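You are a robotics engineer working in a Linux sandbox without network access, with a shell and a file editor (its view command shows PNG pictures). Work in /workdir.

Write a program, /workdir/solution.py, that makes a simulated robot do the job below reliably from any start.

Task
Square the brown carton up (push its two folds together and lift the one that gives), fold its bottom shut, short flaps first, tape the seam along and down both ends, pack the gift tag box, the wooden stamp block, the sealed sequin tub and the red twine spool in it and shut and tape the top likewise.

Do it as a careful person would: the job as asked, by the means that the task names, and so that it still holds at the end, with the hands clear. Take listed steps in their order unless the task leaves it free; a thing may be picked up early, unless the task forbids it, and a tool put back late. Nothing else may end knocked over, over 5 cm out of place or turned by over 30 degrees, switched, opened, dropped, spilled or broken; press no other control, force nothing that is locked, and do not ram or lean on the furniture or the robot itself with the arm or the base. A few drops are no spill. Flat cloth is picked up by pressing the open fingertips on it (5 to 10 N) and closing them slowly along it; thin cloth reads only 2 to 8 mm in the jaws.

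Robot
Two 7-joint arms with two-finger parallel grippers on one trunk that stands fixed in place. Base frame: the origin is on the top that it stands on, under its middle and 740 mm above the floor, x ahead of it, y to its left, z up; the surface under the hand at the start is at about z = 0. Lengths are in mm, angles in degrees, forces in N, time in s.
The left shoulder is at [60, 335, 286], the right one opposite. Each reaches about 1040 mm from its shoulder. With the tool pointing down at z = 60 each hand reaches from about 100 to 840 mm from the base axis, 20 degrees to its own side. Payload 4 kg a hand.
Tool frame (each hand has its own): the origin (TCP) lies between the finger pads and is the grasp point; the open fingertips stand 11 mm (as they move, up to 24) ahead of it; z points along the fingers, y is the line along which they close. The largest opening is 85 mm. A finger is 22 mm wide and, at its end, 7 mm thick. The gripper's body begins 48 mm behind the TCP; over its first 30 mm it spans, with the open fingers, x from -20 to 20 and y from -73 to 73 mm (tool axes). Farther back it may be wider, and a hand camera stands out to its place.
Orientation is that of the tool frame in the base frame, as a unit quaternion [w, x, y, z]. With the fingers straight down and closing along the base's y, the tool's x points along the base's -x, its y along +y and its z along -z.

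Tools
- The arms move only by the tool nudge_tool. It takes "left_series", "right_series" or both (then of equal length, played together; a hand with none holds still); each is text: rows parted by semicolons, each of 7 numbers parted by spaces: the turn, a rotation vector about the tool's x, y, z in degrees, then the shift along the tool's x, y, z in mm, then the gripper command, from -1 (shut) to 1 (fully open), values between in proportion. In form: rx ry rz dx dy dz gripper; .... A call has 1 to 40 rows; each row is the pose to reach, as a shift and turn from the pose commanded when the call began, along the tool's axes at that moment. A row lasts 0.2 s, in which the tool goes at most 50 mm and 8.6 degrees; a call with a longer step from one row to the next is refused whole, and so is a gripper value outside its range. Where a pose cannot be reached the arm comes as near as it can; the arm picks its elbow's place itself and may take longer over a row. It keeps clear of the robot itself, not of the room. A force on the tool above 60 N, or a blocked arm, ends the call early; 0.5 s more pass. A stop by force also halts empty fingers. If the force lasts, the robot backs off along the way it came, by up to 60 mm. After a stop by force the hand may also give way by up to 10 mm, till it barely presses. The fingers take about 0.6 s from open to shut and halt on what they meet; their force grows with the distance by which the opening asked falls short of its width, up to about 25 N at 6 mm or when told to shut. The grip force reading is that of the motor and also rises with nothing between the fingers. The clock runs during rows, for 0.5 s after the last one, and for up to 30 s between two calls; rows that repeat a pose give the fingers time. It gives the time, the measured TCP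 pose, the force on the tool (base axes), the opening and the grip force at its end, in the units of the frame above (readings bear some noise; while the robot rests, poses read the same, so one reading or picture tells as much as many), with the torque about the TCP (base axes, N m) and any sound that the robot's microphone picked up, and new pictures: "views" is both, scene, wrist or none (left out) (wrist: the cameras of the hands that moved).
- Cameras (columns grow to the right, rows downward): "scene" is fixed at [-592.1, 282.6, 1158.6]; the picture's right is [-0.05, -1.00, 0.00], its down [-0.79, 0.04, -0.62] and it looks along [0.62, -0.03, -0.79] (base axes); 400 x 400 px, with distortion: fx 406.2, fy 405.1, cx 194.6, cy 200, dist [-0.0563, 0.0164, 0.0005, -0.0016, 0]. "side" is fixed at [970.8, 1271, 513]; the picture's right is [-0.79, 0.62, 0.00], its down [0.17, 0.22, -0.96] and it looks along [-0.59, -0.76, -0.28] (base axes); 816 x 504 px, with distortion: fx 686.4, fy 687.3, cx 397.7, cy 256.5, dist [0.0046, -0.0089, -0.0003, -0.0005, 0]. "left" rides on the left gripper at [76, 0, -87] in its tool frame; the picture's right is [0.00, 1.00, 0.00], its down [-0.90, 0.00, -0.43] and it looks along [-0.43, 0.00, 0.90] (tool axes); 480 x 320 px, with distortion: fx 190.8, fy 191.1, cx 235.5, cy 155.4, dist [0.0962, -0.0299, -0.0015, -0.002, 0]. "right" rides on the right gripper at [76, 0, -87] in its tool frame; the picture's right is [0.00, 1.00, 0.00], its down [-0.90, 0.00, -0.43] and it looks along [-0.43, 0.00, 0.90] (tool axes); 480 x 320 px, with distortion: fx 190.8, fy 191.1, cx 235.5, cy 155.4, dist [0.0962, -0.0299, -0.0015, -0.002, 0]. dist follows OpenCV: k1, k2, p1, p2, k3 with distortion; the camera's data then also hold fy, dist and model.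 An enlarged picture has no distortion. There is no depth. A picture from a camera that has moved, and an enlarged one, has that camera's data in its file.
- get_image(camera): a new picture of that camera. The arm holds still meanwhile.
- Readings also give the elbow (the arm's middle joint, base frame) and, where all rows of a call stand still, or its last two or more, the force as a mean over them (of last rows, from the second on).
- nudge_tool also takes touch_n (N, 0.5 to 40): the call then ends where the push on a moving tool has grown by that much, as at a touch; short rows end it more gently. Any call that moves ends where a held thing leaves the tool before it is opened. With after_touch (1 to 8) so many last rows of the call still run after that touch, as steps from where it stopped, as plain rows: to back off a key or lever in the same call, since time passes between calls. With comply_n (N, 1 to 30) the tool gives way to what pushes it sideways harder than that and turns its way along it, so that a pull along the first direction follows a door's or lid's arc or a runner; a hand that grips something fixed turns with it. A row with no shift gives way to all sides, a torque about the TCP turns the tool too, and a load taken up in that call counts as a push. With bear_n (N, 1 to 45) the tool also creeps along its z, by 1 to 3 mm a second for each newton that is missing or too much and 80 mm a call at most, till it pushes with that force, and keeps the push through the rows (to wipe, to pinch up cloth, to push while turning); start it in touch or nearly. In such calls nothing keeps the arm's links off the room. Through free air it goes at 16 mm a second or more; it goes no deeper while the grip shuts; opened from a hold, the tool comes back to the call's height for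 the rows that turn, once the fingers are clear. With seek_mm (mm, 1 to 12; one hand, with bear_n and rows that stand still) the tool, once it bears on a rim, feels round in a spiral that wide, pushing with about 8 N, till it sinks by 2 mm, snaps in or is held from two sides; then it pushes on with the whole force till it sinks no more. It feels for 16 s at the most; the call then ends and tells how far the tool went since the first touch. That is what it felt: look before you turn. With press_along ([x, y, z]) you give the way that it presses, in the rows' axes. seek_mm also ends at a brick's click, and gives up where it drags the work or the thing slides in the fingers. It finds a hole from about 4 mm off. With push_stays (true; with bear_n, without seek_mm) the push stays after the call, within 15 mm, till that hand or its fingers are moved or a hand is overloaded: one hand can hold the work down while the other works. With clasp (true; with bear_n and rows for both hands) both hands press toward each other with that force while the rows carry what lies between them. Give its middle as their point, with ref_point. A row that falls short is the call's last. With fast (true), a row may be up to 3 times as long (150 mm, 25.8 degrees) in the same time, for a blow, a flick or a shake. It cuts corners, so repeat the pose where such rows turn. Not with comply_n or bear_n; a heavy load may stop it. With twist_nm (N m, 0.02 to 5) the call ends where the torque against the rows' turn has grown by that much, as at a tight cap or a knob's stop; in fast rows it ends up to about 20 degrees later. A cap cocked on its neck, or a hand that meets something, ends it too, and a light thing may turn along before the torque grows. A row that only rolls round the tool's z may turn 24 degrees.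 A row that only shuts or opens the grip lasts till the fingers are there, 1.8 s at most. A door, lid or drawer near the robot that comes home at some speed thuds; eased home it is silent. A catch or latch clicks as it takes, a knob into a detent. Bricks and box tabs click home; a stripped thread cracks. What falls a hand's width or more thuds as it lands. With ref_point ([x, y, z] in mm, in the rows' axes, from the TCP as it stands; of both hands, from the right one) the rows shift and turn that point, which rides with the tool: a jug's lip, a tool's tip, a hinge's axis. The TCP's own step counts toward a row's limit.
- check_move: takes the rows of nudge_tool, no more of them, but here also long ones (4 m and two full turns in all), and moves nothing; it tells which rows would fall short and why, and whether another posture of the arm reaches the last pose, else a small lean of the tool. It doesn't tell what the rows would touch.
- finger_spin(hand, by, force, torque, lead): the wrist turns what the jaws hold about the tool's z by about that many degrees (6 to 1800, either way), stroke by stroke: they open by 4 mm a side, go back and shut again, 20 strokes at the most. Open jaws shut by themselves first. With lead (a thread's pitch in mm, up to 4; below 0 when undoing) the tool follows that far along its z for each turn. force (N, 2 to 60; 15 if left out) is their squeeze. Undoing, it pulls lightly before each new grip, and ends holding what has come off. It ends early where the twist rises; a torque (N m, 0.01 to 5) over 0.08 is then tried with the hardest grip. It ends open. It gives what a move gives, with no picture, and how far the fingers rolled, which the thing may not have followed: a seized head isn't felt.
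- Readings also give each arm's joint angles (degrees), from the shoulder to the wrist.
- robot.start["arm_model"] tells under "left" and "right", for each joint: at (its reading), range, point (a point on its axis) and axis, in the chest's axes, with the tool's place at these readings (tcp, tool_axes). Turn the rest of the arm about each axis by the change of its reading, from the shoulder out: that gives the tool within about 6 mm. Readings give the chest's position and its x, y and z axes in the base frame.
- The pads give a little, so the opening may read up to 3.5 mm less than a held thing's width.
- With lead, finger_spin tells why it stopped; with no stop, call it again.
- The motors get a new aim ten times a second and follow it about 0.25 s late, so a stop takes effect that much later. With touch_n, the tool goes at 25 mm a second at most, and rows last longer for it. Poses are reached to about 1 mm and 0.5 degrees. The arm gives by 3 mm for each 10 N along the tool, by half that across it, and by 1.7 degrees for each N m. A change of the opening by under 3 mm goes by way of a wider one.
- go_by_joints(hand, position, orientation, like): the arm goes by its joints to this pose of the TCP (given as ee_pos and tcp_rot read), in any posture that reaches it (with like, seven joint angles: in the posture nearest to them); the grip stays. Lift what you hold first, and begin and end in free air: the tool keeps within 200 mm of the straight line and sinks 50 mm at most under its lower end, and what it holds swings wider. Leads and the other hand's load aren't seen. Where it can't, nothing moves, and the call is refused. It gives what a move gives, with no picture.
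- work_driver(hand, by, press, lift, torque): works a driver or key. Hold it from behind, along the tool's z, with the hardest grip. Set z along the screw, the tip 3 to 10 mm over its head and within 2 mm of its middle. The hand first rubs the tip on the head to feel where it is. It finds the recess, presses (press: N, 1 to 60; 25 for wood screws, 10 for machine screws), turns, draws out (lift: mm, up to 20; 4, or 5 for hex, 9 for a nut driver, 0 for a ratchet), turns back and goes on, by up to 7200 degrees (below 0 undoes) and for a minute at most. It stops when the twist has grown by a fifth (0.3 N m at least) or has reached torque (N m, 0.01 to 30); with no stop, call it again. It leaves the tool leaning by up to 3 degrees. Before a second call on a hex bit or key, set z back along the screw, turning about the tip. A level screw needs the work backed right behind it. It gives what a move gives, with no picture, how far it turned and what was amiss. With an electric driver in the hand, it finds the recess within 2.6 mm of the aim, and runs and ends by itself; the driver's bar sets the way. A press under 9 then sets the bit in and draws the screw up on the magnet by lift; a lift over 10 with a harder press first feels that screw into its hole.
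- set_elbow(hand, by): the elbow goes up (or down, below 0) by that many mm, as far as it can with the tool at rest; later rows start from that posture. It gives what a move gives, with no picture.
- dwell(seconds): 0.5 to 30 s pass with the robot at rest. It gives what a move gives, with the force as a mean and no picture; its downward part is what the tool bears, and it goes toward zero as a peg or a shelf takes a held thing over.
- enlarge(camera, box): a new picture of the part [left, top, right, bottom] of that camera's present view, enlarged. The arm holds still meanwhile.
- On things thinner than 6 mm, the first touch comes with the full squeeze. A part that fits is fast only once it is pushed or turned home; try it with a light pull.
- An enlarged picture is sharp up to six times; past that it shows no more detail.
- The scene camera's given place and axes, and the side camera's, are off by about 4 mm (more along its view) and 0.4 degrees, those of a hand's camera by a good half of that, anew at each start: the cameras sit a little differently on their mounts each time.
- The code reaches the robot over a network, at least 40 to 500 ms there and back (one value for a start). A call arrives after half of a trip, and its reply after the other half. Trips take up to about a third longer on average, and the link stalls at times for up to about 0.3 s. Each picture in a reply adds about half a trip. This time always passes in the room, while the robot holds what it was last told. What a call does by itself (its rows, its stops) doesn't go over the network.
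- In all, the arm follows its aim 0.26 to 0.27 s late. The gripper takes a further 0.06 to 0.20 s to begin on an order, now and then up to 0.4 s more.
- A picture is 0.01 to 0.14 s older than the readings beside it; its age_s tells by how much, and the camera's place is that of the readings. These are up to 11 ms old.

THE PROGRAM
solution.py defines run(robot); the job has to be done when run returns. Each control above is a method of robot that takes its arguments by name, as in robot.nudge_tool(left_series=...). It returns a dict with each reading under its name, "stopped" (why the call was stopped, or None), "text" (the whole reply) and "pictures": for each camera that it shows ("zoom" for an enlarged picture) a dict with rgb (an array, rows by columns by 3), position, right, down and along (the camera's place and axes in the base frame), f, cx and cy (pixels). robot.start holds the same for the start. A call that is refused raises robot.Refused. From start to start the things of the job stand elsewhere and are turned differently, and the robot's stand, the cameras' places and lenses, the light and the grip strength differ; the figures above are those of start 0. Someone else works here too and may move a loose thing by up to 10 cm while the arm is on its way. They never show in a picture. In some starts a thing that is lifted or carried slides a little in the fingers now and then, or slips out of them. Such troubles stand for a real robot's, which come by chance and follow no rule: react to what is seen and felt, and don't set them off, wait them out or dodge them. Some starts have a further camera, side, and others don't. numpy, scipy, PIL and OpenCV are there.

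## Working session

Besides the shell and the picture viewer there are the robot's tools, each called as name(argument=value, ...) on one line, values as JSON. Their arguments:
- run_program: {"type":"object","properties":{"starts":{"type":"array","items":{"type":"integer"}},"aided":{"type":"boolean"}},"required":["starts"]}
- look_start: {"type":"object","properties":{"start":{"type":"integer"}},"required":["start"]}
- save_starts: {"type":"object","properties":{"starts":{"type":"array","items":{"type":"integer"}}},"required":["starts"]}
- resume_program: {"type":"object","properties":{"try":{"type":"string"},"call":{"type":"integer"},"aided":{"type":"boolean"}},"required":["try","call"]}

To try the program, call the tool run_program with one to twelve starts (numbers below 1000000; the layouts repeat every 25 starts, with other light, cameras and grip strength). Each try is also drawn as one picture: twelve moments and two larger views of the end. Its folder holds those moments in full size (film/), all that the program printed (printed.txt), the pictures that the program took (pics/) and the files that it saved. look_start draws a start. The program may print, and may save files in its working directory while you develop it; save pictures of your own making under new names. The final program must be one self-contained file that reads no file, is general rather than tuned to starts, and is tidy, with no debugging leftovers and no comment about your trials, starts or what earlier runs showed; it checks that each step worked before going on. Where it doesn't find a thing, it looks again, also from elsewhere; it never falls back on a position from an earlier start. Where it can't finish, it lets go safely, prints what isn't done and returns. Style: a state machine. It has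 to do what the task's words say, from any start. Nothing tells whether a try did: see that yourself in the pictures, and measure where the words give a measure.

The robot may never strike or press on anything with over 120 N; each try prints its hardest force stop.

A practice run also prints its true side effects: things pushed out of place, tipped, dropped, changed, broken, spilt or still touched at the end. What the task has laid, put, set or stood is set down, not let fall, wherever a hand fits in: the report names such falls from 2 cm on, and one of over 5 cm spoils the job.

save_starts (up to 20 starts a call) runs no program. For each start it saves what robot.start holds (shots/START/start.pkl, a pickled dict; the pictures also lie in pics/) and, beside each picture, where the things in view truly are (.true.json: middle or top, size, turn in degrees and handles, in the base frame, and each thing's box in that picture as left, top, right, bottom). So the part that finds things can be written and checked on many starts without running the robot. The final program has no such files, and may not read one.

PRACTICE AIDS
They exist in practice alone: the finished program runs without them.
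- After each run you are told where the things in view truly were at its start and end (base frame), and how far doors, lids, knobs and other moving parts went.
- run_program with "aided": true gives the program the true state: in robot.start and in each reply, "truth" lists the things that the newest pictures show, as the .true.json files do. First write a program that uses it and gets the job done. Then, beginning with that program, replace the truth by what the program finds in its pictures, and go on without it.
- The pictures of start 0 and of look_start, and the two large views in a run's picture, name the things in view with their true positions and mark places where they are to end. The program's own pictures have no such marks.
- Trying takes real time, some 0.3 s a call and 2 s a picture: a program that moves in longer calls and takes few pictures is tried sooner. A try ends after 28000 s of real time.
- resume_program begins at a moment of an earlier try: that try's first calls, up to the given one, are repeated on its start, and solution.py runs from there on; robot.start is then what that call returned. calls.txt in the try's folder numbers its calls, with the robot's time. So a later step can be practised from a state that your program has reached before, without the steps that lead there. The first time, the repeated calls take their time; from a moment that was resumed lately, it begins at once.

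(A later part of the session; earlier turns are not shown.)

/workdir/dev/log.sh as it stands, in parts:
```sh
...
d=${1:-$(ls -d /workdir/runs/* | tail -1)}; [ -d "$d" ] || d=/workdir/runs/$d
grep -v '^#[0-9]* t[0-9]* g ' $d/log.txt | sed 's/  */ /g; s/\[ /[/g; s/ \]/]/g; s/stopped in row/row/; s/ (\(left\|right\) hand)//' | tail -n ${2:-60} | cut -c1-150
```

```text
truly, parts that move: brown carton left top flap turns from 90 (shut) to 0 (open) degrees: 0 at the start, 0 to 0 on the way, 0 at the end; brown carton left wall turns from 90 (shut) to 0 (open) degrees: 2 at the start, 2 to 135.1 on the way, 87.6 at the end; brown carton front top flap turns from 90 (shut) to 0 (open) degrees: 0 at the start, 0 to 4.4 on the way, 1.3 at the end; brown carton left bottom flap turns from 90 (shut) to 0 (open) degrees: 0 at the start, 0 to 135.8 on the way, 89.8 at the end; brown carton right bottom flap turns from 90 (shut) to 0 (open) degrees: -0 at the start, -0 to 131.4 on the way, 89.8 at the end; brown carton back bottom flap turns from 90 (shut) to 0 (open) degrees: 0 at the start, -1 to 90.4 on the way, 90.1 at the end; brown carton back wall turns from 90 (shut) to 0 (open) degrees: 178 at the start, 45 to 178 on the way, 92.4 at the end; brown carton back top flap turns from 90 (shut) to 0 (open) degrees: 0 at the start, -3.1 to 2.3 on the way, 1.3 at the end
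roll: a pose is out of reach
pack: the fingers land on something beside the gift tag box
pack: the fingers land on something beside the gift tag box
== over at call 256, t 533 pack

start 122: the program ran to its end; ended at 450 s after 224 calls; force stops 2, the hardest at 71 N; side effects: order tray was pushed out of place; tape gun is still touched; picture: runs/063_start122/film.png
truly, at the start (base frame, mm): brown carton middle [69.0, 178.0, 2.0], turned -135.0 degrees; gift tag box middle [413.0, 431.0, 20.0], turned -124.0 degrees; brown carton inside top [37.0, 209.0, 79.0], turned -135.0 degrees; wooden stamp block middle [304.0, 569.0, 16.0], turned -131.0 degrees; sealed sequin tub middle [252.0, 491.0, 29.0], turned -127.0 degrees; red twine spool middle [339.0, 474.0, 34.0], turned 53.0 degrees; carton leaflet middle [309.0, -20.0, 133.0], turned -117.0 degrees; order tray middle [341.0, 485.0, 5.0], turned -127.0 degrees
truly, at the end (base frame, mm): brown carton middle [399.0, 329.0, 129.0], turned -171.0 degrees; gift tag box middle [661.0, 155.0, 20.0], turned -130.0 degrees; brown carton inside top [409.0, 254.0, 177.0], turned -171.0 degrees; wooden stamp block middle [567.0, 304.0, 16.0], turned -137.0 degrees; sealed sequin tub middle [549.0, 155.0, 29.0], turned -163.0 degrees; red twine spool middle [592.0, 205.0, 34.0], turned 47.0 degrees; teal tape gun middle [-198.0, -92.0, 309.0], turned -41.0 degrees; brown carton back bottom flap middle [420.0, 208.0, 210.0], turned to 47.5 degrees (shut 90.0, open 0.0); brown carton front bottom flap middle [397.0, 326.0, 218.0], turned to 8.9 degrees (shut 90.0, open 0.0); brown carton right bottom flap middle [338.0, 245.0, 180.0], turned to 85.2 degrees (shut 90.0, open 0.0);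 brown carton left bottom flap middle [484.0, 265.0, 182.0], turned to 88.3 degrees (shut 90.0, open 0.0); brown carton back wall middle [427.0, 178.0, 135.0], turned to 88.3 degrees (shut 90.0, open 0.0); brown carton right wall middle [302.0, 236.0, 129.0], turned to 91.7 degrees (shut 90.0, open 0.0); brown carton left wall middle [523.0, 271.0, 135.0], turned to 91.6 degrees (shut 90.0, open 0.0); brown carton back top flap middle [429.0, 178.0, 46.0], turned to 4.3 degrees (shut 90.0, open 0.0); brown carton right top flap middle [306.0, 233.0, 44.0], turned to 1.2 degrees (shut 90.0, open 0.0)
truly, parts that move: brown carton left top flap turns from 90 (shut) to 0 (open) degrees: 0 at the start, -0.7 to 0 on the way, -0.3 at the end; brown carton left wall turns from 90 (shut) to 0 (open) degrees: 2 at the start, 2 to 135 on the way, 91.6 at the end; brown carton front top flap turns from 90 (shut) to 0 (open) degrees: 0 at the start, -1.4 to 9.8 on the way, -0.6 at the end; brown carton left bottom flap turns from 90 (shut) to 0 (open) degrees: 0 at the start, 0 to 139.1 on the way, 88.3 at the end; brown carton front bottom flap turns from 90 (shut) to 0 (open) degrees: 0 at the start, -1.5 to 21.2 on the way, 8.9 at the end; brown carton back top flap turns from 90 (shut) to 0 (open) degrees: 0 at the start, -1.4 to 15.4 on the way, 4.3 at the end; brown carton back wall turns from 90 (shut) to 0 (open) degrees: 178 at the start, 45 to 178 on the way, 88.3 at the end; brown carton back bottom flap turns from 90 (shut) to 0 (open) degrees: 0 at the start, -0.8 to 90.3 on the way, 47.5 at the end
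place_flat: stopped in row 16 (right hand): the force on the tool passed its limit at 71 N (the readings are from after the stop)
fold_short: stopped in row 20 (left hand): the force on the tool passed its limit at 65 N (the readings are from after the stop)
hold_seam: the tape gun cannot be run over the carton there
hold_seam: the tape gun cannot be run over the carton there
== over at call 224, t 450 hold_seam

start 123: the program ran to its end; ended at 174 s after 64 calls; force stops 0; side effects: order tray was pushed out of place; picture: runs/063_start123/film.png
truly, at the start (base frame, mm): brown carton middle [151.0, -161.0, 2.0], turned -84.0 degrees; gift tag box middle [289.0, 165.0, 20.0], turned 177.0 degrees; brown carton inside top [106.0, -165.0, 79.0], turned -84.0 degrees; wooden stamp block middle [352.0, 329.0, 16.0], turned 170.0 degrees; sealed sequin tub middle [259.0, 334.0, 29.0], turned 174.0 degrees; red twine spool middle [288.0, 251.0, 34.0], turned -6.0 degrees; carton leaflet middle [408.0, -210.0, 133.0], turned -78.0 degrees; order tray middle [299.0, 255.0, 5.0], turned 174.0 degrees; brown carton front top flap middle [239.0, -152.0, 2.0], turned to 0.0 degrees (shut 90.0, open 0.0); brown carton left top flap middle [232.0, -118.0, 8.0], turned to 0.0 degrees (shut 90.0, open 0.0); brown carton back top flap middle [254.0, -301.0, 11.0], turned to 0.0 degrees (shut 90.0, open 0.0); brown carton left wall middle [147.0, -126.0, 8.0], turned to 2.0 degrees (shut 90.0, open 0.0)
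truly, at the end (base frame, mm): brown carton middle [126.0, 19.0, 2.0], turned -96.0 degrees; gift tag box middle [595.0, -16.0, 20.0], turned -168.0 degrees; brown carton inside top [82.0, 24.0, 79.0], turned -96.0 degrees; wooden stamp block middle [613.0, 159.0, 16.0], turned -175.0 degrees; sealed sequin tub middle [522.0, 140.0, 29.0], turned -171.0 degrees; red twine spool middle [572.0, 67.0, 34.0], turned 9.0 degrees; brown carton back wall middle [111.0, -130.0, 11.0], turned to 178.0 degrees (shut 90.0, open 0.0); brown carton left wall middle [130.0, 54.0, 8.0], turned to 2.0 degrees (shut 90.0, open 0.0); brown carton back top flap middle [200.0, -139.0, 11.0], turned to 0.0 degrees (shut 90.0, open 0.0); brown carton back bottom flap middle [23.0, -121.0, 11.0], turned to 0.0 degrees (shut 90.0, open 0.0); brown carton front top flap middle [215.0, 10.0, 2.0], turned to 0.1 degrees (shut 90.0, open 0.0); brown carton left top flap middle [214.0, 46.0, 8.0], turned to 0.0 degrees (shut 90.0, open 0.0); brown carton front bottom flap middle [38.0, 28.0, 2.0], turned to 0.1 degrees (shut 90.0, open 0.0); brown carton left bottom flap middle [45.0, 63.0, 8.0], turned to 0.0 degrees (shut 90.0, open 0.0); carton leaflet middle [408.0, -210.0, 133.0], turned -78.0 degrees
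truly, parts that move: brown carton front top flap turns from 90 (shut) to 0 (open) degrees: 0 at the start, 0 to 0.1 on the way, 0.1 at the end; brown carton left top flap turns from 90 (shut) to 0 (open) degrees: 0 at the start, 0 to 0 on the way, 0 at the end; brown carton back top flap turns from 90 (shut) to 0 (open) degrees: 0 at the start, 0 to 0 on the way, 0 at the end; brown carton left wall turns from 90 (shut) to 0 (open) degrees: 2 at the start, 2 to 2 on the way, 2 at the end; brown carton back bottom flap turns from 90 (shut) to 0 (open) degrees: 0 at the start, 0 to 0 on the way, 0 at the end; brown carton back wall turns from 90 (shut) to 0 (open) degrees: 178 at the start, 178 to 178 on the way, 178 at the end; brown carton right bottom flap turns from 90 (shut) to 0 (open) degrees: -0 at the start, -0 to -0 on the way, -0 at the end; brown carton right wall turns from 90 (shut) to 0 (open) degrees: 2 at the start, 2 to 2 on the way, 2 at the end
place_flat: no hand can slide it
place_flat: no hand can slide it
== over at call 64, t 174 place_flat
```

```bash
cd /workdir; for s in 100 103 101; do echo "--- $s"; grep -v '^#[0-9]* t[0-9]* g ' runs/063_start$s/log.txt | sed 's/  */ /g; s/\[ /[/g; s/ \]/]/g' | awk '/== square_up/{n++} n==1' | cut -c1-190 | head -40; done
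```

```text
--- 100
== square_up at call 47, t 95
#48 t99 n l [553.7 18.6 153.8] F [0.6 -0.6 -0.3] w42 [-34 22 -34 117 17 47 -56] 
#49 t101 n r [132.7 23.6 153.1] F [0. 0. -0.5] w42 [-72 -29 -139 106 -24 54 -11] 
#50 t102 n l [553. 16. 29.7] F [0.4 0.4 -0.1] w42 [-23 36 -20 125 30 23 -67] 
#51 t104 n l [552.9 16.2 22.4] F [-0.4 0.5 1.9] w42 [-22 37 -18 125 30 22 -67] stopped in row 1 (left hand): touch
#52 t104 n l [552.5 16.2 23.5] F [-0.6 -0.3 -0.3] w42 [-22 37 -19 125 30 22 -67] 
#53 t106 n r [133.9 24. 29.4] F [0.1 -0.2 0.2] w42 [-79 -42 -149 112 -36 36 0] 
#54 t107 n r [133.5 23.2 22.2] F [0.7 -0.1 0.] w42 [-79 -43 -149 113 -38 35 1] stopped in row 1 (right hand): touch
#55 t108 n r [133.4 23.5 24.6] F [0.2 0.9 0.2] w42 [-79 -42 -149 113 -37 35 1] 
#56 t109 n l [538.9 16.2 24.2] F [0.2 0.1 -0.4] w42 [-20 36 -18 127 30 20 -69] 
#57 t111 n r [149.6 23.6 23.8] F [-0.3 0.3 -0.5] w42 [-80 -44 -148 110 -37 37 2] stopped in row 1 (right hand): touch
#58 t118 n r [180.2 22.8 78.2] F [-28.2 3. 9.] w43 [-82 -43 -143 99 -32 54 -1] oF [29.9 -1.1 -1.1] 
#59 t119 n l [543.6 17.5 23.8] F [4.1 0.7 0.9] w42 [-20 36 -17 127 30 20 -69] 
#59 t119 n r [198.8 24.8 116.3] F [-3.3 0.1 1.1] w42 [-76 -37 -138 102 -30 48 -3] 
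#60 t126 n l [471.7 19.4 183.4] F [1.3 -0.2 -0.9] w42 [-43 30 -41 108 0 70 -44] stopped in row 28 (right hand): the arm was blocked (hand on something outside)
#60 t126 n r [273.5 25. 156.7] F [-2.7 1. -0.4] w42 [-73 -36 -134 102 -29 37 -4] 
square_up: stopped in row 28 (right hand): the arm was blocked (hand on something outside)
#61 t128 n l [472.4 19.2 243.1] F [0.1 0.2 -0.4] w42 [-45 25 -42 102 -3 80 -43] 
#62 t129 n r [271.1 23.3 216.7] F [-0.9 1.3 -0.8] w42 [-68 -32 -128 97 -24 46 -7] 
--- 103
== square_up at call 47, t 101
#48 t106 n l [421.6 28.1 206.1] F [-0.6 0.4 -0.4] w42 [69 16 80 123 -22 65 38] 
#50 t112 n l [547. -10.3 152.6] F [-0.5 -0.1 -0.5] w42 [41 28 72 124 -34 52 5] 
#51 t116 n r [126.6 -2.5 152.6] F [-0.8 -0.6 1.5] w42 [-73 -29 -146 104 -20 54 -18] 
#52 t117 n l [547.6 -7.4 30.8] F [-0.1 -0.2 -0.8] w42 [25 42 51 130 -60 37 26] 
#53 t119 n l [546.8 -8.8 22.] F [0.3 0.1 0.5] w43 [23 43 49 130 -62 36 28] stopped in row 1 (left hand): touch
#54 t120 n l [547. -9.8 24.1] F [-0.1 -0.9 -0.3] w42 [23 42 49 130 -62 36 28] 
#55 t121 n r [126.4 -1.8 29.6] F [-0.5 0.9 0.7] w42 [-79 -42 -154 110 -31 35 -8] 
#56 t123 n r [126.6 -2.2 22.1] F [0. -0.4 1.8] w42 [-80 -42 -154 111 -32 34 -8] stopped in row 1 (right hand): touch
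#57 t123 n r [127.8 -3. 23.5] F [-0.6 0.8 -0.1] w42 [-80 -42 -154 110 -32 34 -8] 
#58 t125 n l [533.4 -9.3 24.3] F [0.2 0.1 -0.2] w42 [24 42 49 132 -63 34 28] 
#59 t127 n r [144.7 -1.9 22.4] F [-0.6 0.2 0.2] w42 [-81 -44 -153 107 -32 37 -7] stopped in row 1 (right hand): touch
#60 t133 n r [175.6 -3.5 77.2] F [-26.9 2.1 8.4] w43 [-82 -42 -148 97 -28 53 -8] oF [27.6 -1.8 -0.8] 
#61 t134 n l [535.4 -10. 22.8] F [5.7 1.1 -0.3] w43 [24 42 49 132 -63 34 28] 
#61 t134 n r [195.9 -2.5 116.2] F [-4.5 -0.1 1.6] w42 [-78 -37 -144 99 -26 48 -10] 
#62 t142 n l [467.4 -8.8 183.1] F [2.3 -0.1 -0.8] w41 [25 32 61 114 -31 83 6] stopped in row 28 (right hand): the arm was blocked
#62 t142 n r [269.1 -2.8 156.4] F [-1.8 -1.8 -1.1] w42 [-73 -36 -138 98 -23 38 -11] 
square_up: stopped in row 28 (right hand): the arm was blocked
#63 t143 n l [466.4 -8.5 244.] F [-0.6 -0.3 0.5] w41 [28 25 63 109 -26 91 -1] 
#64 t144 n r [269. -3.5 217.1] F [-1. 1.1 -0.8] w42 [-70 -32 -133 93 -20 47 -14] 
--- 101
== square_up at call 62, t 138
#63 t142 n l [714.7 -18.1 152.] F [0.6 0.8 -0.6] w42 [-63 59 -81 93 59 81 -69] 
#64 t144 n r [296.2 -27.2 152.] F [0.4 -0.7 -0.4] w41 [-89 -47 -146 70 -26 71 -13] 
#65 t146 n l [717.1 -17.3 30.] F [0.4 -0.1 0.7] w42 [-61 69 -72 99 71 70 -75] 
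#66 t148 n l [717.4 -18.4 22.2] F [-0.9 -0.4 1.] w42 [-61 69 -71 99 71 69 -76] stopped in row 1 (left hand): touch
#67 t148 n l [716.3 -19.1 24.2] F [-0.7 -0.1 -0.1] w42 [-61 69 -71 99 71 69 -76] 
#68 t150 n r [296.3 -27.5 29.4] F [0.3 0.4 -1.5] w41 [-90 -56 -149 77 -31 56 -9] 
#69 t151 n r [295.5 -25.8 22.3] F [0.4 0.8 0.] w41 [-90 -56 -149 78 -32 55 -8] stopped in row 1 (right hand): touch
#70 t152 n r [295.5 -26.2 24.6] F [0. -0.6 -0.1] w41 [-90 -56 -149 78 -32 55 -8] 
#71 t154 n l [702.7 -19.5 24.7] F [-0.2 -0.2 -0.4] w42 [-61 68 -71 102 71 68 -78] 
#72 t156 n r [312.9 -25.4 23.8] F [-0.3 -0.1 0.5] w41 [-91 -58 -149 73 -32 58 -8] stopped in row 1 (right hand): touch
#73 t162 n r [342.7 -27.9 79.2] F [-27.6 0.3 9.7] w42 [-95 -59 -147 59 -31 73 -11] oF [29.6 -1.1 -1.4] 
#74 t164 n l [704.6 -18.6 24.7] F [5.2 1.5 1.9] w42 [-61 68 -70 102 71 67 -78] 
#74 t164 n r [361. -22.8 115.7] F [-4.4 0. 2.4] w42 [-92 -54 -144 64 -30 68 -10] 
#75 t172 n l [527.6 -21. 185.4] F [2.5 0.3 -0.6] w42 [-65 60 -85 101 33 88 -74] stopped in row 31 (right hand): the arm was blocked
#75 t172 n r [331.4 -20.2 147.6] F [-3. -0.2 -0.9] w42 [-78 -44 -136 85 -28 45 -11] 
square_up: stopped in row 31 (right hand): the arm was blocked
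#76 t173 n l [527.4 -20.3 243.5] F [1.6 -0.3 0.5] w42 [-65 56 -90 96 28 95 -74] 
#77 t174 n r [332.6 -19.9 206.1] F [-1.1 -0.6 0.] w42 [-76 -41 -133 81 -26 53 -12] 
```

```bash
cd /workdir && wc -l src/*.py dev/*.py && cat src/a_geom.py src/b_arm.py
```

```text
   180 src/a_geom.py
   188 src/b_arm.py
   211 src/c_rig.py
    77 src/d_things.py
   202 src/f_moves.py
   630 src/g_job.py
    16 dev/build.py
    44 dev/dry.py
    16 dev/e1.py
    24 dev/e2.py
    11 dev/e3.py
     9 dev/ed.py
    18 dev/geo.py
     9 dev/hex.py
     1 dev/hex_start.py
    17 dev/layouts.py
   360 dev/lib.py
   127 dev/lib0.py
   184 dev/lib1.py
    49 dev/lib2.py
    40 dev/mock.py
    14 dev/mont.py
    62 dev/off.py
   114 dev/overlay.py
    22 dev/plan.py
     6 dev/t.py
    10 dev/tab.py
    30 dev/x1.py
    25 dev/x2.py
    17 dev/x3.py
    14 dev/x4.py
    22 dev/x5.py
    17 dev/x6.py
  2766 total
"""Squares a flat carton up, shuts and tapes its bottom, packs four things in it and shuts and tapes its top.

The job is a state machine (class Job). Each state looks first, acts, checks what came of it and names the
next state. Lengths are in mm, angles in degrees, forces in N; places are in the robot's base frame.
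"""
import itertools
import math
import re

import cv2
import numpy as np
from scipy.spatial.transform import Rotation


class Trouble(Exception):
    """A step did not go as it should."""


class Dropped(Trouble):
    """The thing that a hand carried has left it."""


# ---------------------------------------------------------------------------------------------- geometry

UP = np.array([0.0, 0.0, 1.0])
norm = np.linalg.norm


def vec(*values):
    return np.array(values, float)


def unit(v):
    return np.asarray(v, float) / norm(v)


def sin(degrees):
    return math.sin(math.radians(degrees))


def cos(degrees):
    return math.cos(math.radians(degrees))


def wrap(degrees, period=360):
    return (degrees + period / 2) % period - period / 2


def heading(degrees):
    return vec(cos(degrees), sin(degrees), 0)


def bearing(v):
    return math.degrees(math.atan2(v[1], v[0]))


def rot(axis, degrees):
    return Rotation.from_rotvec(unit(axis) * degrees, degrees=True).as_matrix()


def turn_between(a, b):
    """The rotation vector, in a's axes, that takes orientation a to b."""
    return Rotation.from_matrix(a.T @ b).as_rotvec(degrees=True)


def axes(z, x):
    """The orientation with this z axis whose x axis is nearest to x."""
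    z = unit(z)
    x = unit(x - z * (x @ z))
    return np.column_stack([x, np.cross(z, x), z])


def leaning(toward, angle, camera=None):
    """Fingers down, the hand leaning toward a level direction, its camera on that side or on the one given."""
    return axes(-UP * cos(angle) - toward * sin(angle), toward if camera is None else camera)


def step_count(a, b, mm, deg):
    return max(1, math.ceil(max(norm(b[0] - a[0]) / mm, norm(turn_between(a[1], b[1])) / deg)))


def steps(a, b, count):
    """So many even steps from pose a, which is left out, to pose b."""
    turn = turn_between(a[1], b[1])
    return [(a[0] + (b[0] - a[0]) * t, a[1] @ Rotation.from_rotvec(turn * t, degrees=True).as_matrix())
            for t in np.arange(1, count + 1) / count]


def track(poses):
    """The poses with steps between them."""
    return [poses[0]] + [step for a, b in zip(poses, poses[1:]) for step in steps(a, b, step_count(a, b, 45, 15))]


def sweep(first, last, step=6):
    return np.linspace(first, last, int(abs(last - first) / step) + 2)


def shifted(pose, by):
    return (pose[0] + by, *pose[1:])


class Spot:
    """A place on the bench with a heading; x points along the heading and y to its left."""

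    def __init__(self, centre, yaw):
        self.centre = vec(centre[0], centre[1], 0)
        self.yaw = float(yaw)
        self.x, self.y = heading(yaw), heading(yaw + 90)
        self.axes = np.column_stack([self.x, self.y, UP])

    def at(self, x=0.0, y=0.0, z=0.0):
        return self.centre + self.x * x + self.y * y + UP * z

    def place(self, points):
        return self.centre + np.asarray(points, float) @ self.axes.T

    def local(self, points):
        return (points - self.centre) @ self.axes

    def moved(self, x=0.0, y=0.0, turn=0.0):
        return Spot(self.at(x, y), self.yaw + turn)

    def near(self, other, mm, deg=360):
        return norm(self.centre - other.centre) <= mm and abs(wrap(self.yaw - other.yaw)) <= deg

    def toward(self, other, share):
        return Spot(self.centre + (other.centre - self.centre) * share, self.yaw + wrap(other.yaw - self.yaw) * share)

    def outline(self, xs, ys):
        return self.place([[xs[0], ys[0], 0], [xs[1], ys[0], 0], [xs[1], ys[1], 0], [xs[0], ys[1], 0]])[:, :2]

    def block(self, xs, ys, zs, name):
        middle = self.at(np.mean(xs), np.mean(ys), np.mean(zs))
        return Block(middle, vec(np.ptp(xs), np.ptp(ys), np.ptp(zs)) / 2, self.axes, name)


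class Block:
    def __init__(self, centre, half, orientation, name):
        self.centre, self.half, self.orientation, self.name = centre, half, orientation, name

    def distance(self, points):
        beyond = np.abs((points - self.centre) @ self.orientation) - self.half
        return norm(np.maximum(beyond, 0), axis=-1) + np.minimum(beyond.max(-1), 0)


class Rod:
    def __init__(self, a, b, radius, name):
        self.a, self.span, self.radius, self.name = vec(*a), vec(*b) - a, radius, name

    def distance(self, points):
        offset = points - self.a
        along = np.clip(offset @ self.span / (self.span @ self.span), 0, 1)
        return norm(offset - along[..., None] * self.span, axis=-1) - self.radius


class Balls:
    def __init__(self, centres, radii, name):
        self.centres, self.radii, self.name = centres, radii, name

    def distance(self, points):
        square = (points ** 2).sum(-1)[..., None] - 2 * points @ self.centres.T + (self.centres ** 2).sum(-1)
        return (np.sqrt(np.maximum(square, 0)) - self.radii).min(-1)


def disc(centre, radius):
    return np.array([centre[:2] + heading(angle)[:2] * radius for angle in range(0, 360, 30)])


def hull(points):
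    return cv2.convexHull(np.asarray(points, np.float32))[:, 0].astype(float)


def apart(a, b):
    """The gap between two convex outlines; below 0 where they overlap."""
    edges = np.r_[a - np.roll(a, 1, 0), b - np.roll(b, 1, 0)]
    normals = edges[:, ::-1] * [1, -1] / norm(edges, axis=1, keepdims=True)
    a, b = a @ normals.T, b @ normals.T
    return np.maximum(a.min(0) - b.max(0), b.min(0) - a.max(0)).max()


# ---------------------------------------------------------------------------------------------- the robot's shape

# Balls that wrap an arm: from joint, to joint, share of the way, axis of the offset, offset, radius.
ARM_BALLS = [(1, 3, 0, 1, 32, 52), (1, 3, 0, 1, -32, 52), (1, 3, .2, 1, 22, 46), (1, 3, .2, 1, -22, 46),
             (1, 3, .38, 1, 0, 50), (1, 3, .52, 1, 0, 46), (1, 3, .66, 1, 0, 50), (1, 3, .82, 3, 20, 44),
             (1, 3, .82, 3, -20, 44), (1, 3, 1, 3, 30, 50), (1, 3, 1, 3, -30, 50), (3, 5, .25, 3, 18, 42),
             (3, 5, .25, 3, -18, 42), (3, 5, .45, 3, 0, 42), (3, 5, .62, 3, 0, 40), (3, 5, .8, 5, 0, 50),
             (3, 5, 1, 5, 27, 42), (3, 5, 1, 5, -27, 42), (5, 6, .35, 5, 0, 52), (5, 6, .7, 5, 0, 40)]
ARM_MIX = np.array([np.eye(7)[a] * (1 - t) + np.eye(7)[b] * t for a, b, t, _, _, _ in ARM_BALLS])
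ARM_SIDE = np.array([np.eye(7)[axis] * offset for _, _, _, axis, offset, _ in ARM_BALLS])
ARM_RADII = vec(*[ball[5] for ball in ARM_BALLS])
# Balls that wrap a hand without its fingers: x, y, z in the tool frame, radius.
HAND_BALLS = vec([0, 0, -140, 42], [0, 0, -100, 40], [0, 0, -70, 24], [76, 0, -92, 24], [45, 0, -110, 18],
                 [-42, 0, -100, 22], [58, 30, -160, 22], [58, -30, -160, 22])
HAND_CAMERA = vec(76, 0, -87)
OPEN, SHUT = 85.0, 0.0
GIVE = vec(.65, .65, .3)                # how far a hand that points down gives, in mm for each N
TRUNK = [Rod([-12, 0, 110], [-159, 0, 729], 24, 'mast'), Rod([-159, 0, 760], [-120, 0, 870], 75, 'head'),
         Block(vec(-15, 0, 105), vec(92, 28, 20), np.eye(3), 'bracket'), Rod([0, 0, 0], [0, 0, 50], 48, 'foot')]


def tip_reach(opening):
    """How far the fingertips stand ahead of the TCP."""
    return 24 - 13 * (opening / OPEN) ** 2


def hand_balls(opening):
    half, tip = opening / 2, tip_reach(opening)
    finger = [(half + 4, tip - 9, 9), (half + 6, tip - 28, 12), (half * .7 + 20, tip - 55, 20), (half * .4 + 28, -80, 22)]
    return np.r_[HAND_BALLS, [[0, side * y, z, radius] for side in (1, -1) for y, z, radius in finger]]


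def hand_room(pose, opening, solids):
    """The gap between the hand at that pose and the nearest of the solids."""
    balls = hand_balls(opening)
    centres = pose[0] + balls[:, :3] @ pose[1].T
    return min(((solid.distance(centres) - balls[:, 3]).min() for solid in solids), default=math.inf)


def fingertips_at(point, orientation, opening=SHUT, normal=None):
    """The pose with the middle of the fingertips at point, or with their edge on the plane through it."""
    position = point - orientation[:, 2] * tip_reach(opening)
    if normal is not None:
        across = np.abs(normal @ orientation)
        position = position + normal * (across[0] * 11 + across[1] * (opening / 2 + 7))
    return position, orientation, opening


class Chain:
    """The kinematics of one arm. Its methods take a batch of postures."""

    def __init__(self, start, name):
        model, chest = start['arm_model'][name], vec(*start['chest position'])
        self.zero, self.limits = vec(*model['at']), vec(*model['range'])
        self.points, self.tcp = vec(*model['point']) + chest, vec(*model['tcp']) + chest
        self.axes = np.array([unit(axis) for axis in model['axis']])
        self.tool = Rotation.from_matrix(vec(*model['tool_axes']).T).as_matrix()
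        self.cross = np.array([np.cross(np.eye(3), axis) for axis in self.axes])
        self.base = self.points[0] * [1, 1, 0]
        self.pedestal = Rod(self.base, self.base + UP * 230, 52, 'pedestal')

    def forward(self, q):
        """The tool's position and orientation, and the joints' points and axes."""
        angle = np.radians(np.atleast_2d(q) - self.zero)[..., None, None]
        turns = np.eye(3) + np.sin(angle) * self.cross + (1 - np.cos(angle)) * (self.cross @ self.cross)
        count = len(turns)
        turn, shift = np.broadcast_to(np.eye(3), (count, 3, 3)), np.zeros((count, 3))
        points, joint_axes = np.empty((count, 7, 3)), np.empty((count, 7, 3))
        for i in range(7):
            points[:, i], joint_axes[:, i] = turn @ self.points[i] + shift, turn @ self.axes[i]
            turn = turn @ turns[:, i]
            shift = points[:, i] - turn @ self.points[i]
        return turn @ self.tcp + shift, turn @ self.tool, points, joint_axes

    def follow(self, pose, q, rounds):
        """The postures that reach the pose with the least change, as rows do, and whether each got there."""
        q = np.atleast_2d(q).copy()
        for _ in range(rounds):
            position, orientation, points, joint_axes = self.forward(q)
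            turn = Rotation.from_matrix(pose[1] @ orientation.transpose(0, 2, 1)).as_rotvec()
            error = np.c_[(pose[0] - position) / 300, turn]
            there = np.abs(error).max(1) < 3e-3
            if there.all():
                break
            rates = np.concatenate([np.cross(joint_axes, position[:, None] - points) / 300, joint_axes], 2)
            weights = np.linalg.solve(rates.transpose(0, 2, 1) @ rates + 1e-3 * np.eye(6), error[..., None])
            change = np.degrees(rates @ weights)[..., 0]
            q += change * 30 / np.maximum(np.abs(change).max(1, keepdims=True), 30)
        return q, there

    def slack(self, q):
        """How far the joints are from their limits. The elbow's angle, which no posture changes, counts fourfold."""
        return (np.minimum(q - self.limits[:, 0], self.limits[:, 1] - q) * [1, 1, 1, 4, 1, 1, 1]).min(-1)

    def postures(self, pose):
        """A spread of postures that reach the pose."""
        def mirrored(q, i):
            other = q.copy()
            other[:, i:i + 3] = q[:, i:i + 3] * [1, -1, 1] + [180, 0, 180]
            return other

        seeds = np.random.default_rng(0).uniform(*self.limits.T, (48, 7)) * .8
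        q, there = self.follow(pose, seeds, 22)
        q = q[there]
        q = np.where(q[:, 3:4] < 0, mirrored(q, 2), q)
        q = np.r_[q, mirrored(q, 0)]
        q = wrap(np.r_[q, mirrored(q, 4)])
        q = q[self.slack(q) > 2]
        return self.follow(pose, q, 4)[0] if len(q) else q

    def balls(self, q, tool):
        position, orientation, points, joint_axes = self.forward(q)
        hand = tool[:, :3] @ orientation.transpose(0, 2, 1) + position[:, None]
        return np.concatenate([ARM_MIX @ points + ARM_SIDE @ joint_axes, hand], 1), np.r_[ARM_RADII, tool[:, 3]]

    def swept(self, q, poses, tool):
        """The room that the arm takes up while it follows the poses from that posture."""
        postures = [q := self.follow(pose, q, 6)[0][0] for pose in track(poses)]
        centres, radii = self.balls(np.array(postures), tool)
        return Balls(centres.reshape(-1, 3), np.tile(radii, len(postures)), 'later')

    def gaps(self, q, tool, obstacles):
        """For each obstacle, and last for the arm itself, the gap to each ball in each posture."""
        centres, radii = self.balls(q, tool)
        gaps = [obstacle.distance(centres) - radii + 1e3 * (np.arange(len(radii)) < 2) for obstacle in obstacles]
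        own = np.full(centres.shape[:2], 1e3)
        own[:, 15:] = self.pedestal.distance(centres[:, 15:]) - radii[15:]
        to_upper_arm = (norm(centres[:, 18:, None] - centres[:, None, :7], axis=-1) - radii[:7]).min(-1)
        own[:, 18:] = np.minimum(own[:, 18:], to_upper_arm - radii[18:])
        return np.array(gaps + [own])

    def clearance(self, q, tool, obstacles):
        return self.gaps(q, tool, obstacles).min((0, 2))


def joint_path(first, last, free, limits, attempts, rng):
    """Postures joined by free straight moves that lead from first to last, or None."""
    def free_share(a, b):
        count = int(np.abs(b - a).max() / 3) + 1
        shares = np.arange(1, count + 1) / count
        good = free(a + (b - a) * shares[:, None])
        return 1.0 if good.all() else max(0.0, shares[good.argmin()] - 2 / count)

    def grow(tree, toward, most):
        nearest = int(norm(np.array([node for node, _ in tree]) - toward, axis=1).argmin())
        node = tree[nearest][0]
        toward = node + (toward - node) * min(1, most / max(norm(toward - node), 1e-9))
        share = free_share(node, toward)
        if share > 0:
            tree.append((node + (toward - node) * share, nearest))
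        return share

    def back_to_root(tree):
        index, nodes = len(tree) - 1, []
        while index >= 0:
            node, index = tree[index]
            nodes.append(node)
        return nodes

    def shortened(path):
        for _ in range(60):
            i, j = sorted(rng.choice(len(path) - 1, 2, replace=False))
            a, b = (path[k] + (path[k + 1] - path[k]) * rng.uniform() for k in (i, j))
            if rng.uniform() < .5:
                if free_share(a, b) == 1:
                    path = path[:i + 1] + [a, b] + path[j + 1:]
            else:
                middle = path[j] / 2 + (path[j - 1] + path[j + 1]) / 4
                if free_share(path[j - 1], middle) == 1 and free_share(middle, path[j + 1]) == 1:
                    path[j] = middle
        kept = [0]
        while kept[-1] < len(path) - 1:
            i = kept[-1]
            kept.append(next(j for j in range(len(path) - 1, i, -1) if j == i + 1 or free_share(path[i], path[j]) == 1))
        return [path[i] for i in kept]

    if free_share(first, last) == 1:
        return [first, last]
    trees = [(first, -1)], [(last, -1)]
    for attempt in range(attempts):
        near_line = np.clip(first + (last - first) * rng.uniform() + rng.normal(0, 30, 7), *limits.T)
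        sample = rng.uniform(*limits.T) if attempt % 8 < 2 else near_line
        one, other = trees[attempt % 2], trees[1 - attempt % 2]
        if grow(one, sample, 60) > 0 and grow(other, one[-1][0], 1e3) == 1:
            return shortened(back_to_root(trees[0])[::-1] + back_to_root(trees[1])[1:])
    return None
```

```bash
cd /workdir && cat src/c_rig.py src/d_things.py
```

```text
# ---------------------------------------------------------------------------------------------- moving the arms

class Hand:
    """One arm and its gripper: what was last read, what was last asked for and what it carries."""

    def __init__(self, name, start):
        self.name, self.chain = name, Chain(start, name)
        self.load, self.weight = None, 0.0
        self.read(start)
        self.pose, self.opening = self.measured, min(self.width, OPEN)

    def read(self, reply):
        w, x, y, z = reply[self.name + '_tcp_rot']
        self.measured = vec(*reply[self.name + '_ee_pos']), Rotation.from_quat([x, y, z, w]).as_matrix()
        self.force = vec(*reply[self.name + '_contact_force']) + UP * self.weight
        self.width = reply[self.name + '_width']
        self.q = vec(*reply[self.name + '_joint angles'])

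    def shape(self, opening=None):
        balls = hand_balls(self.width if opening is None else opening)
        return balls if self.load is None else np.r_[balls, self.load]

    def usual(self, q):
        """Which postures lie on the one side of the wrist or shoulder that this arm works on."""
        return q[:, 5] > -5 if self.name == 'left' else (q[:, 1] < 0) & (q[:, 2] < 0)


class Rig:
    """Both arms, moved by absolute poses. A pose is (position, orientation) or (position, orientation, opening)."""

    def __init__(self, robot):
        self.robot = robot
        self.left, self.right = Hand('left', robot.start), Hand('right', robot.start)
        self.scenery = {}
        self.heard = []
        self.rng = np.random.default_rng(0)

    def call(self, control, **arguments):
        try:
            reply = getattr(self.robot, control)(**arguments)
        except self.robot.Refused as refusal:
            raise Trouble(f'{control} was refused: {refusal}') from None
        if 'left_ee_pos' in reply:
            self.left.read(reply)
            self.right.read(reply)
        for sounds in re.findall(r'heard: (.*)', reply['text']):
            self.heard += re.findall(r'[a-z]+', sounds)
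        return reply

    def wait(self, seconds):
        self.call('dwell', seconds=seconds)

    def picture(self, camera, box=None):
        if box is None:
            return self.call('get_image', camera=camera)['pictures'][camera]
        return self.call('enlarge', camera=camera, box=[int(side) for side in box])['pictures']['zoom']

    def move(self, paths, mm=45, deg=8, **options):
        """Takes each hand through its poses, in step and along straight lines. Tells whether a touch ended it."""
        while True:
            rows = self.rows(paths, mm, deg)
            total = len(next(iter(rows.values())))
            done, touched = self.play({hand: series[:40] for hand, series in rows.items()}, options)
            if touched or done == total:
                return touched
            paths = {hand: series[done:] for hand, series in rows.items()}

    def go(self, hand, *poses, **options):
        return self.move({hand: poses}, **options)

    def grip(self, hand, opening):
        self.go(hand, (*hand.pose, opening), (*hand.pose, opening))

    def elbow_to(self, hand, height):
        self.call('set_elbow', hand=hand.name, by=float(height - hand.chain.forward(hand.q)[2][0, 3, 2]))

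    @staticmethod
    def rows(paths, mm, deg):
        rows = {hand: [(*hand.pose, hand.opening)] for hand in paths}
        for poses in zip(*paths.values()):
            count = max(step_count(rows[hand][-1], pose, mm + 1e-6, deg + 1e-6) for hand, pose in zip(paths, poses))
            for series, pose in zip(rows.values(), poses):
                opening = pose[2] if len(pose) > 2 else series[-1][2]
                series += [(*step, opening) for step in steps(series[-1], pose, count)]
        return {hand: series[1:] for hand, series in rows.items()}

    def play(self, rows, options):
        """One call of the arms. Gives the number of rows that are done and whether a touch ended it."""
        def text(hand, row):
            position, orientation = hand.pose
            numbers = *turn_between(orientation, row[1]), *(row[0] - position) @ orientation, row[2] / OPEN * 2 - 1
            return ' '.join(f'{number:.3f}' for number in numbers)

        series = {hand.name + '_series': ';'.join(text(hand, row) for row in rows[hand]) for hand in rows}
        reply = self.call('nudge_tool', **series, **options)
        stop, done = reply['stopped'] or '', len(next(iter(rows.values())))
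        stop_row = re.search(r'stopped in row (\d+)', stop)
        if stop_row:
            done = min(done, int(stop_row[1]))
        short = any(float(mm) > 6 or float(deg) > 4
                    for mm, deg in re.findall(r'short by ([\d.]+) mm and ([\d.]+) deg', reply['text']))
        for hand in rows:
            *pose, hand.opening = rows[hand][done - 1]
            hand.pose = hand.measured if stop or short or norm(hand.force) < 2 else tuple(pose)
            if 'bear_n' in options and not stop:
                hand.pose = shifted(hand.measured, -GIVE * hand.force)
        if stop:
            self.left.pose, self.right.pose = self.left.measured, self.right.measured
        if 'held thing left' in stop:
            if any(hand.load is not None and hand.name + ' hand' in stop for hand in rows):
                raise Dropped('it slipped out of the fingers')
        elif stop and 'as much as was asked' not in stop:
            raise Trouble(stop.split(';')[0])
        if short:
            raise Trouble('a pose is out of reach')
        return done, 'as much as was asked' in stop

    def other(self, hand):
        return self.right if hand is self.left else self.left

    def obstacles(self, hand, ignoring=()):
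        other = self.other(hand)
        centres, radii = other.chain.balls(other.q, other.shape())
        solids = [*TRUNK, other.chain.pedestal, Balls(centres[0], radii, 'other arm'), *sum(self.scenery.values(), [])]
        return [solid for solid in solids if solid.name not in ignoring]

    def rate(self, hand, poses, ignoring=(), shape=None, like=None, later=()):
        """Postures at the first pose, best first, each with the room that it keeps while it follows the rest."""
        chain, obstacles = hand.chain, [*self.obstacles(hand, ('bench', *ignoring)), *later]
        if shape is None:
            shape = hand.shape(max((pose[2] for pose in poses if len(pose) > 2), default=None))
        q, there = chain.follow(poses[0], hand.q if like is None else like, 20)
        spread = chain.postures(poses[0]) if like is None else q[:0]
        first = q = np.r_[spread[hand.usual(spread)], q[there]]
        room = np.full(len(q), 50.0)
        for pose in track(poses):
            if not len(q):
                break
            q, there = chain.follow(pose, q, 5)
            room = np.minimum.reduce([room, chain.clearance(q, shape, obstacles), chain.slack(q) * 2.5])
            alive = there & (room > -30)
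            q, first, room = q[alive], first[alive], room[alive]
        order = np.argsort(.08 * norm(first - hand.q, axis=1) - room)
        return [(first[i], room[i]) for i in order]

    def best(self, hand, choices, enough=20, least=-15, **options):
        """The number of the first list of poses that leaves enough room, else of the one that leaves most."""
        most, found = least, None
        for number, poses in enumerate(choices):
            room = max((room for _, room in self.rate(hand, poses, **options)), default=-math.inf)
            if room >= enough:
                return number
            if room > most:
                most, found = room, number
        return found

    def choose(self, hand, choices, **options):
        number = self.best(hand, choices, **options)
        if number is None:
            raise Trouble(f'the {hand.name} hand cannot get there')
        return choices[number]

    def travel(self, hand, poses, **options):
        """Takes the hand round all obstacles to the first pose, in a posture that suits the poses after it."""
        chain, obstacles, goals = hand.chain, self.obstacles(hand), []
        opening = poses[0][2] if len(poses[0]) > 2 else hand.opening
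        shape = np.r_[hand.shape(), hand_balls(opening)[len(HAND_BALLS):]]
        rated = self.rate(hand, poses, **options)
        least = np.clip(max((room for _, room in rated), default=0) - 10, -12, 20)
        for goal, room in rated:
            if room >= least and all(np.abs(goal - other).max() > 25 for other in goals):
                goals.append(goal)
        for (most, attempts), goal in itertools.product(((22, 400), (14, 1000), (10, 4000)), goals[:4]):
            margin = min(most, chain.clearance(np.array([hand.q, goal]), shape, obstacles).min() - 1)

            def free(q):
                return (chain.clearance(q, shape, obstacles) > margin) & (chain.forward(q)[0][:, 2] < 680)

            path = joint_path(hand.q, goal, free, chain.limits * .97, attempts, self.rng)
            if path:
                return self.trace(hand, path, (*poses[0][:2], opening),
                                  lambda q: chain.clearance(q, shape, obstacles)[0] > margin - 6)
        raise Trouble(f'no free way for the {hand.name} arm')

    def trace(self, hand, path, goal, safe):
        """Follows a path of postures by rows, and sets the elbow right wherever the rows would let it stray."""
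        chain = hand.chain
        postures = np.concatenate([np.linspace(a, b, int(np.abs(b - a).max()) + 2)[1:] for a, b in zip(path, path[1:])])
        poses = [(*pose, goal[2]) for pose in zip(*chain.forward(postures)[:2])][:-1] + [goal]
        marks, last = [], hand.pose
        for i, pose in enumerate(poses):
            if i + 1 == len(poses) or step_count(last, poses[i + 1], 46, 8) > 1 or i - ([0] + marks)[-1] > 12:
                marks.append(i)
                last = pose
        while marks:
            q, count = hand.q, 0
            for i in marks:
                q, there = chain.follow(poses[i], q, 6)
                stray = np.abs(q - postures[i]).max()
                if count and (not there[0] or stray > 30 or stray > 5 and (chain.slack(q)[0] < 4 or not safe(q))):
                    break
                count += 1
            self.go(hand, *[poses[i] for i in marks[:count]], mm=49, deg=8.5)
            i, marks = marks[count - 1], marks[count:]
            if np.abs(hand.q - postures[i]).max() > 6:
                x, y, z, w = Rotation.from_matrix(poses[i][1]).as_quat().tolist()
                self.call('go_by_joints', hand=hand.name, position=poses[i][0].tolist(), orientation=[w, x, y, z],
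                          like=postures[i].tolist())
                hand.pose = hand.measured


# ---------------------------------------------------------------------------------------------- the things
# Bench, leaflet and carton share one convention: x runs along the bench toward the left arm, y toward its front.

BENCH = (-1280, 0), (-775, 0)           # from the left end of its front edge
LEAFLET = (-210, 210), (-96, 96)
TRAY = (-100, 100), (-140, 140)
TRAY_RIM, TRAY_FLOOR = 10, 4
FLAT = (-260, 110), (-125.5, 125.5)     # from the middle of the wall that stays on the bench
LONG_WALL, SHORT_WALL, FLAP = 220, 150, 75
HALF_LENGTH, HALF_WIDTH = 112, 77       # from the carton's middle to the hinges of its flaps
SHORT_HINGE, LONG_HINGE, LID = 48, 52, 52   # heights over the middle of the walls
OPEN_END = 127
# For each way that the carton stands: the height of its walls' middle, and how far it reaches in y and z.
STANCES = {'tube': (78, (-OPEN_END, OPEN_END), 158), 'bottom up': (OPEN_END, (-79, 79), 2 * OPEN_END),
           'on its side': (78, (-LID, OPEN_END), 158), 'upright': (LID, (-79, 79), LID + OPEN_END)}
STANDING = (-HALF_LENGTH - 3, HALF_LENGTH + 3), (-HALF_WIDTH - 2, HALF_WIDTH + 2)
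FLOOR = 8

# The tape gun's frame: the origin is on the handle, x points to the nose and z up as it lies.
GUN, GUN_HEIGHT = ((-55, 252), (-47, 82)), 29
GUN_BALLS = vec([-40, 0, 0, 20], [-10, 0, 0, 20], [190, -10, 0, 35], [235, -28, 0, 32],
                *[[133 + 26 * cos(angle), 27 + 26 * sin(angle), 0, 33] for angle in range(0, 360, 72)])
ROLLER, ROLLER_RADIUS = vec(238, -33, 0), 11
HANDLE = 21
GUN_GRIP = vec(30, 0, 2), leaning(vec(-1, 0, 0), 50, camera=vec(1, 0, 0))
GUN_IN_HAND = np.c_[(GUN_BALLS[:, :3] - GUN_GRIP[0]) @ GUN_GRIP[1], GUN_BALLS[:, 3]]
GUN_WEIGHT = 4.3


class Item:
    """A thing to pack, and where it goes: its place along the carton, what it stands on, how the hand leans."""

    def __init__(self, name, size, colour, round_, place, support, lean, hold):
        self.name, self.size, self.colour, self.round = name, size, colour, round_
        self.place, self.support, self.lean, self.hold = place, support, lean, hold

    def in_hand(self):
        """Balls that wrap it, in the frame of the hand that holds it."""
        length, width, height = self.size
        centres = [[x, 0, height / 2 - self.hold] for x in ((width - length) / 2, (length - width) / 2)]
        return np.c_[centres @ leaning(vec(1, 0, 0), abs(self.lean)), [36, 36]]


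ITEMS = [Item('gift tag box', (110, 54, 32), 'teal', False, 50, 0, -15, 26),
         Item('wooden stamp block', (52, 52, 24), 'wood', False, 58, 32, -15, 25),
         Item('sealed sequin tub', (44, 44, 50), 'pink', True, -82, 0, 21, 38),
         Item('red twine spool', (45, 45, 60), 'red', True, -32, 0, 10, 44)]


def room_solids(bench):
    (end, _), (back, _) = BENCH
    return [bench.block((end, 1000), (back, 0), (-200, 0), 'bench'),
            bench.block((end - 500, 1000), (back - 500, back), (-800, 2000), 'wall'),
            bench.block((end - 500, end + 5), (back, 2000), (-800, 2000), 'wall'),
            bench.block((end, 50), (back, back + 250), (730, 1100), 'shelf')]


def leaflet_solids(leaflet):
    foot, top = leaflet.at(y=96), leaflet.at(y=-92, z=265)
    board = Block((foot + top) / 2, vec(210, 4, norm(top - foot) / 2), axes(top - foot, leaflet.x), 'leaflet')
    return [board, leaflet.block((-135, 135), (-96, 16), (0, 120), 'leaflet')]


def carton_solids(carton, stance):
    _, ys, top = STANCES[stance]
    return [carton.block((-HALF_LENGTH - 3, HALF_LENGTH + 3), ys, (0, top), 'carton')]


def item_solids(item, spot):
    length, width, height = item.size
    return [spot.block((-length / 2, length / 2), (-width / 2, width / 2), (0, TRAY_FLOOR + height), item.name)]


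def gun_solids(gun):
    return [Balls(gun.place(GUN_BALLS[:, :3]) + UP * GUN_HEIGHT, GUN_BALLS[:, 3], 'gun')]
```

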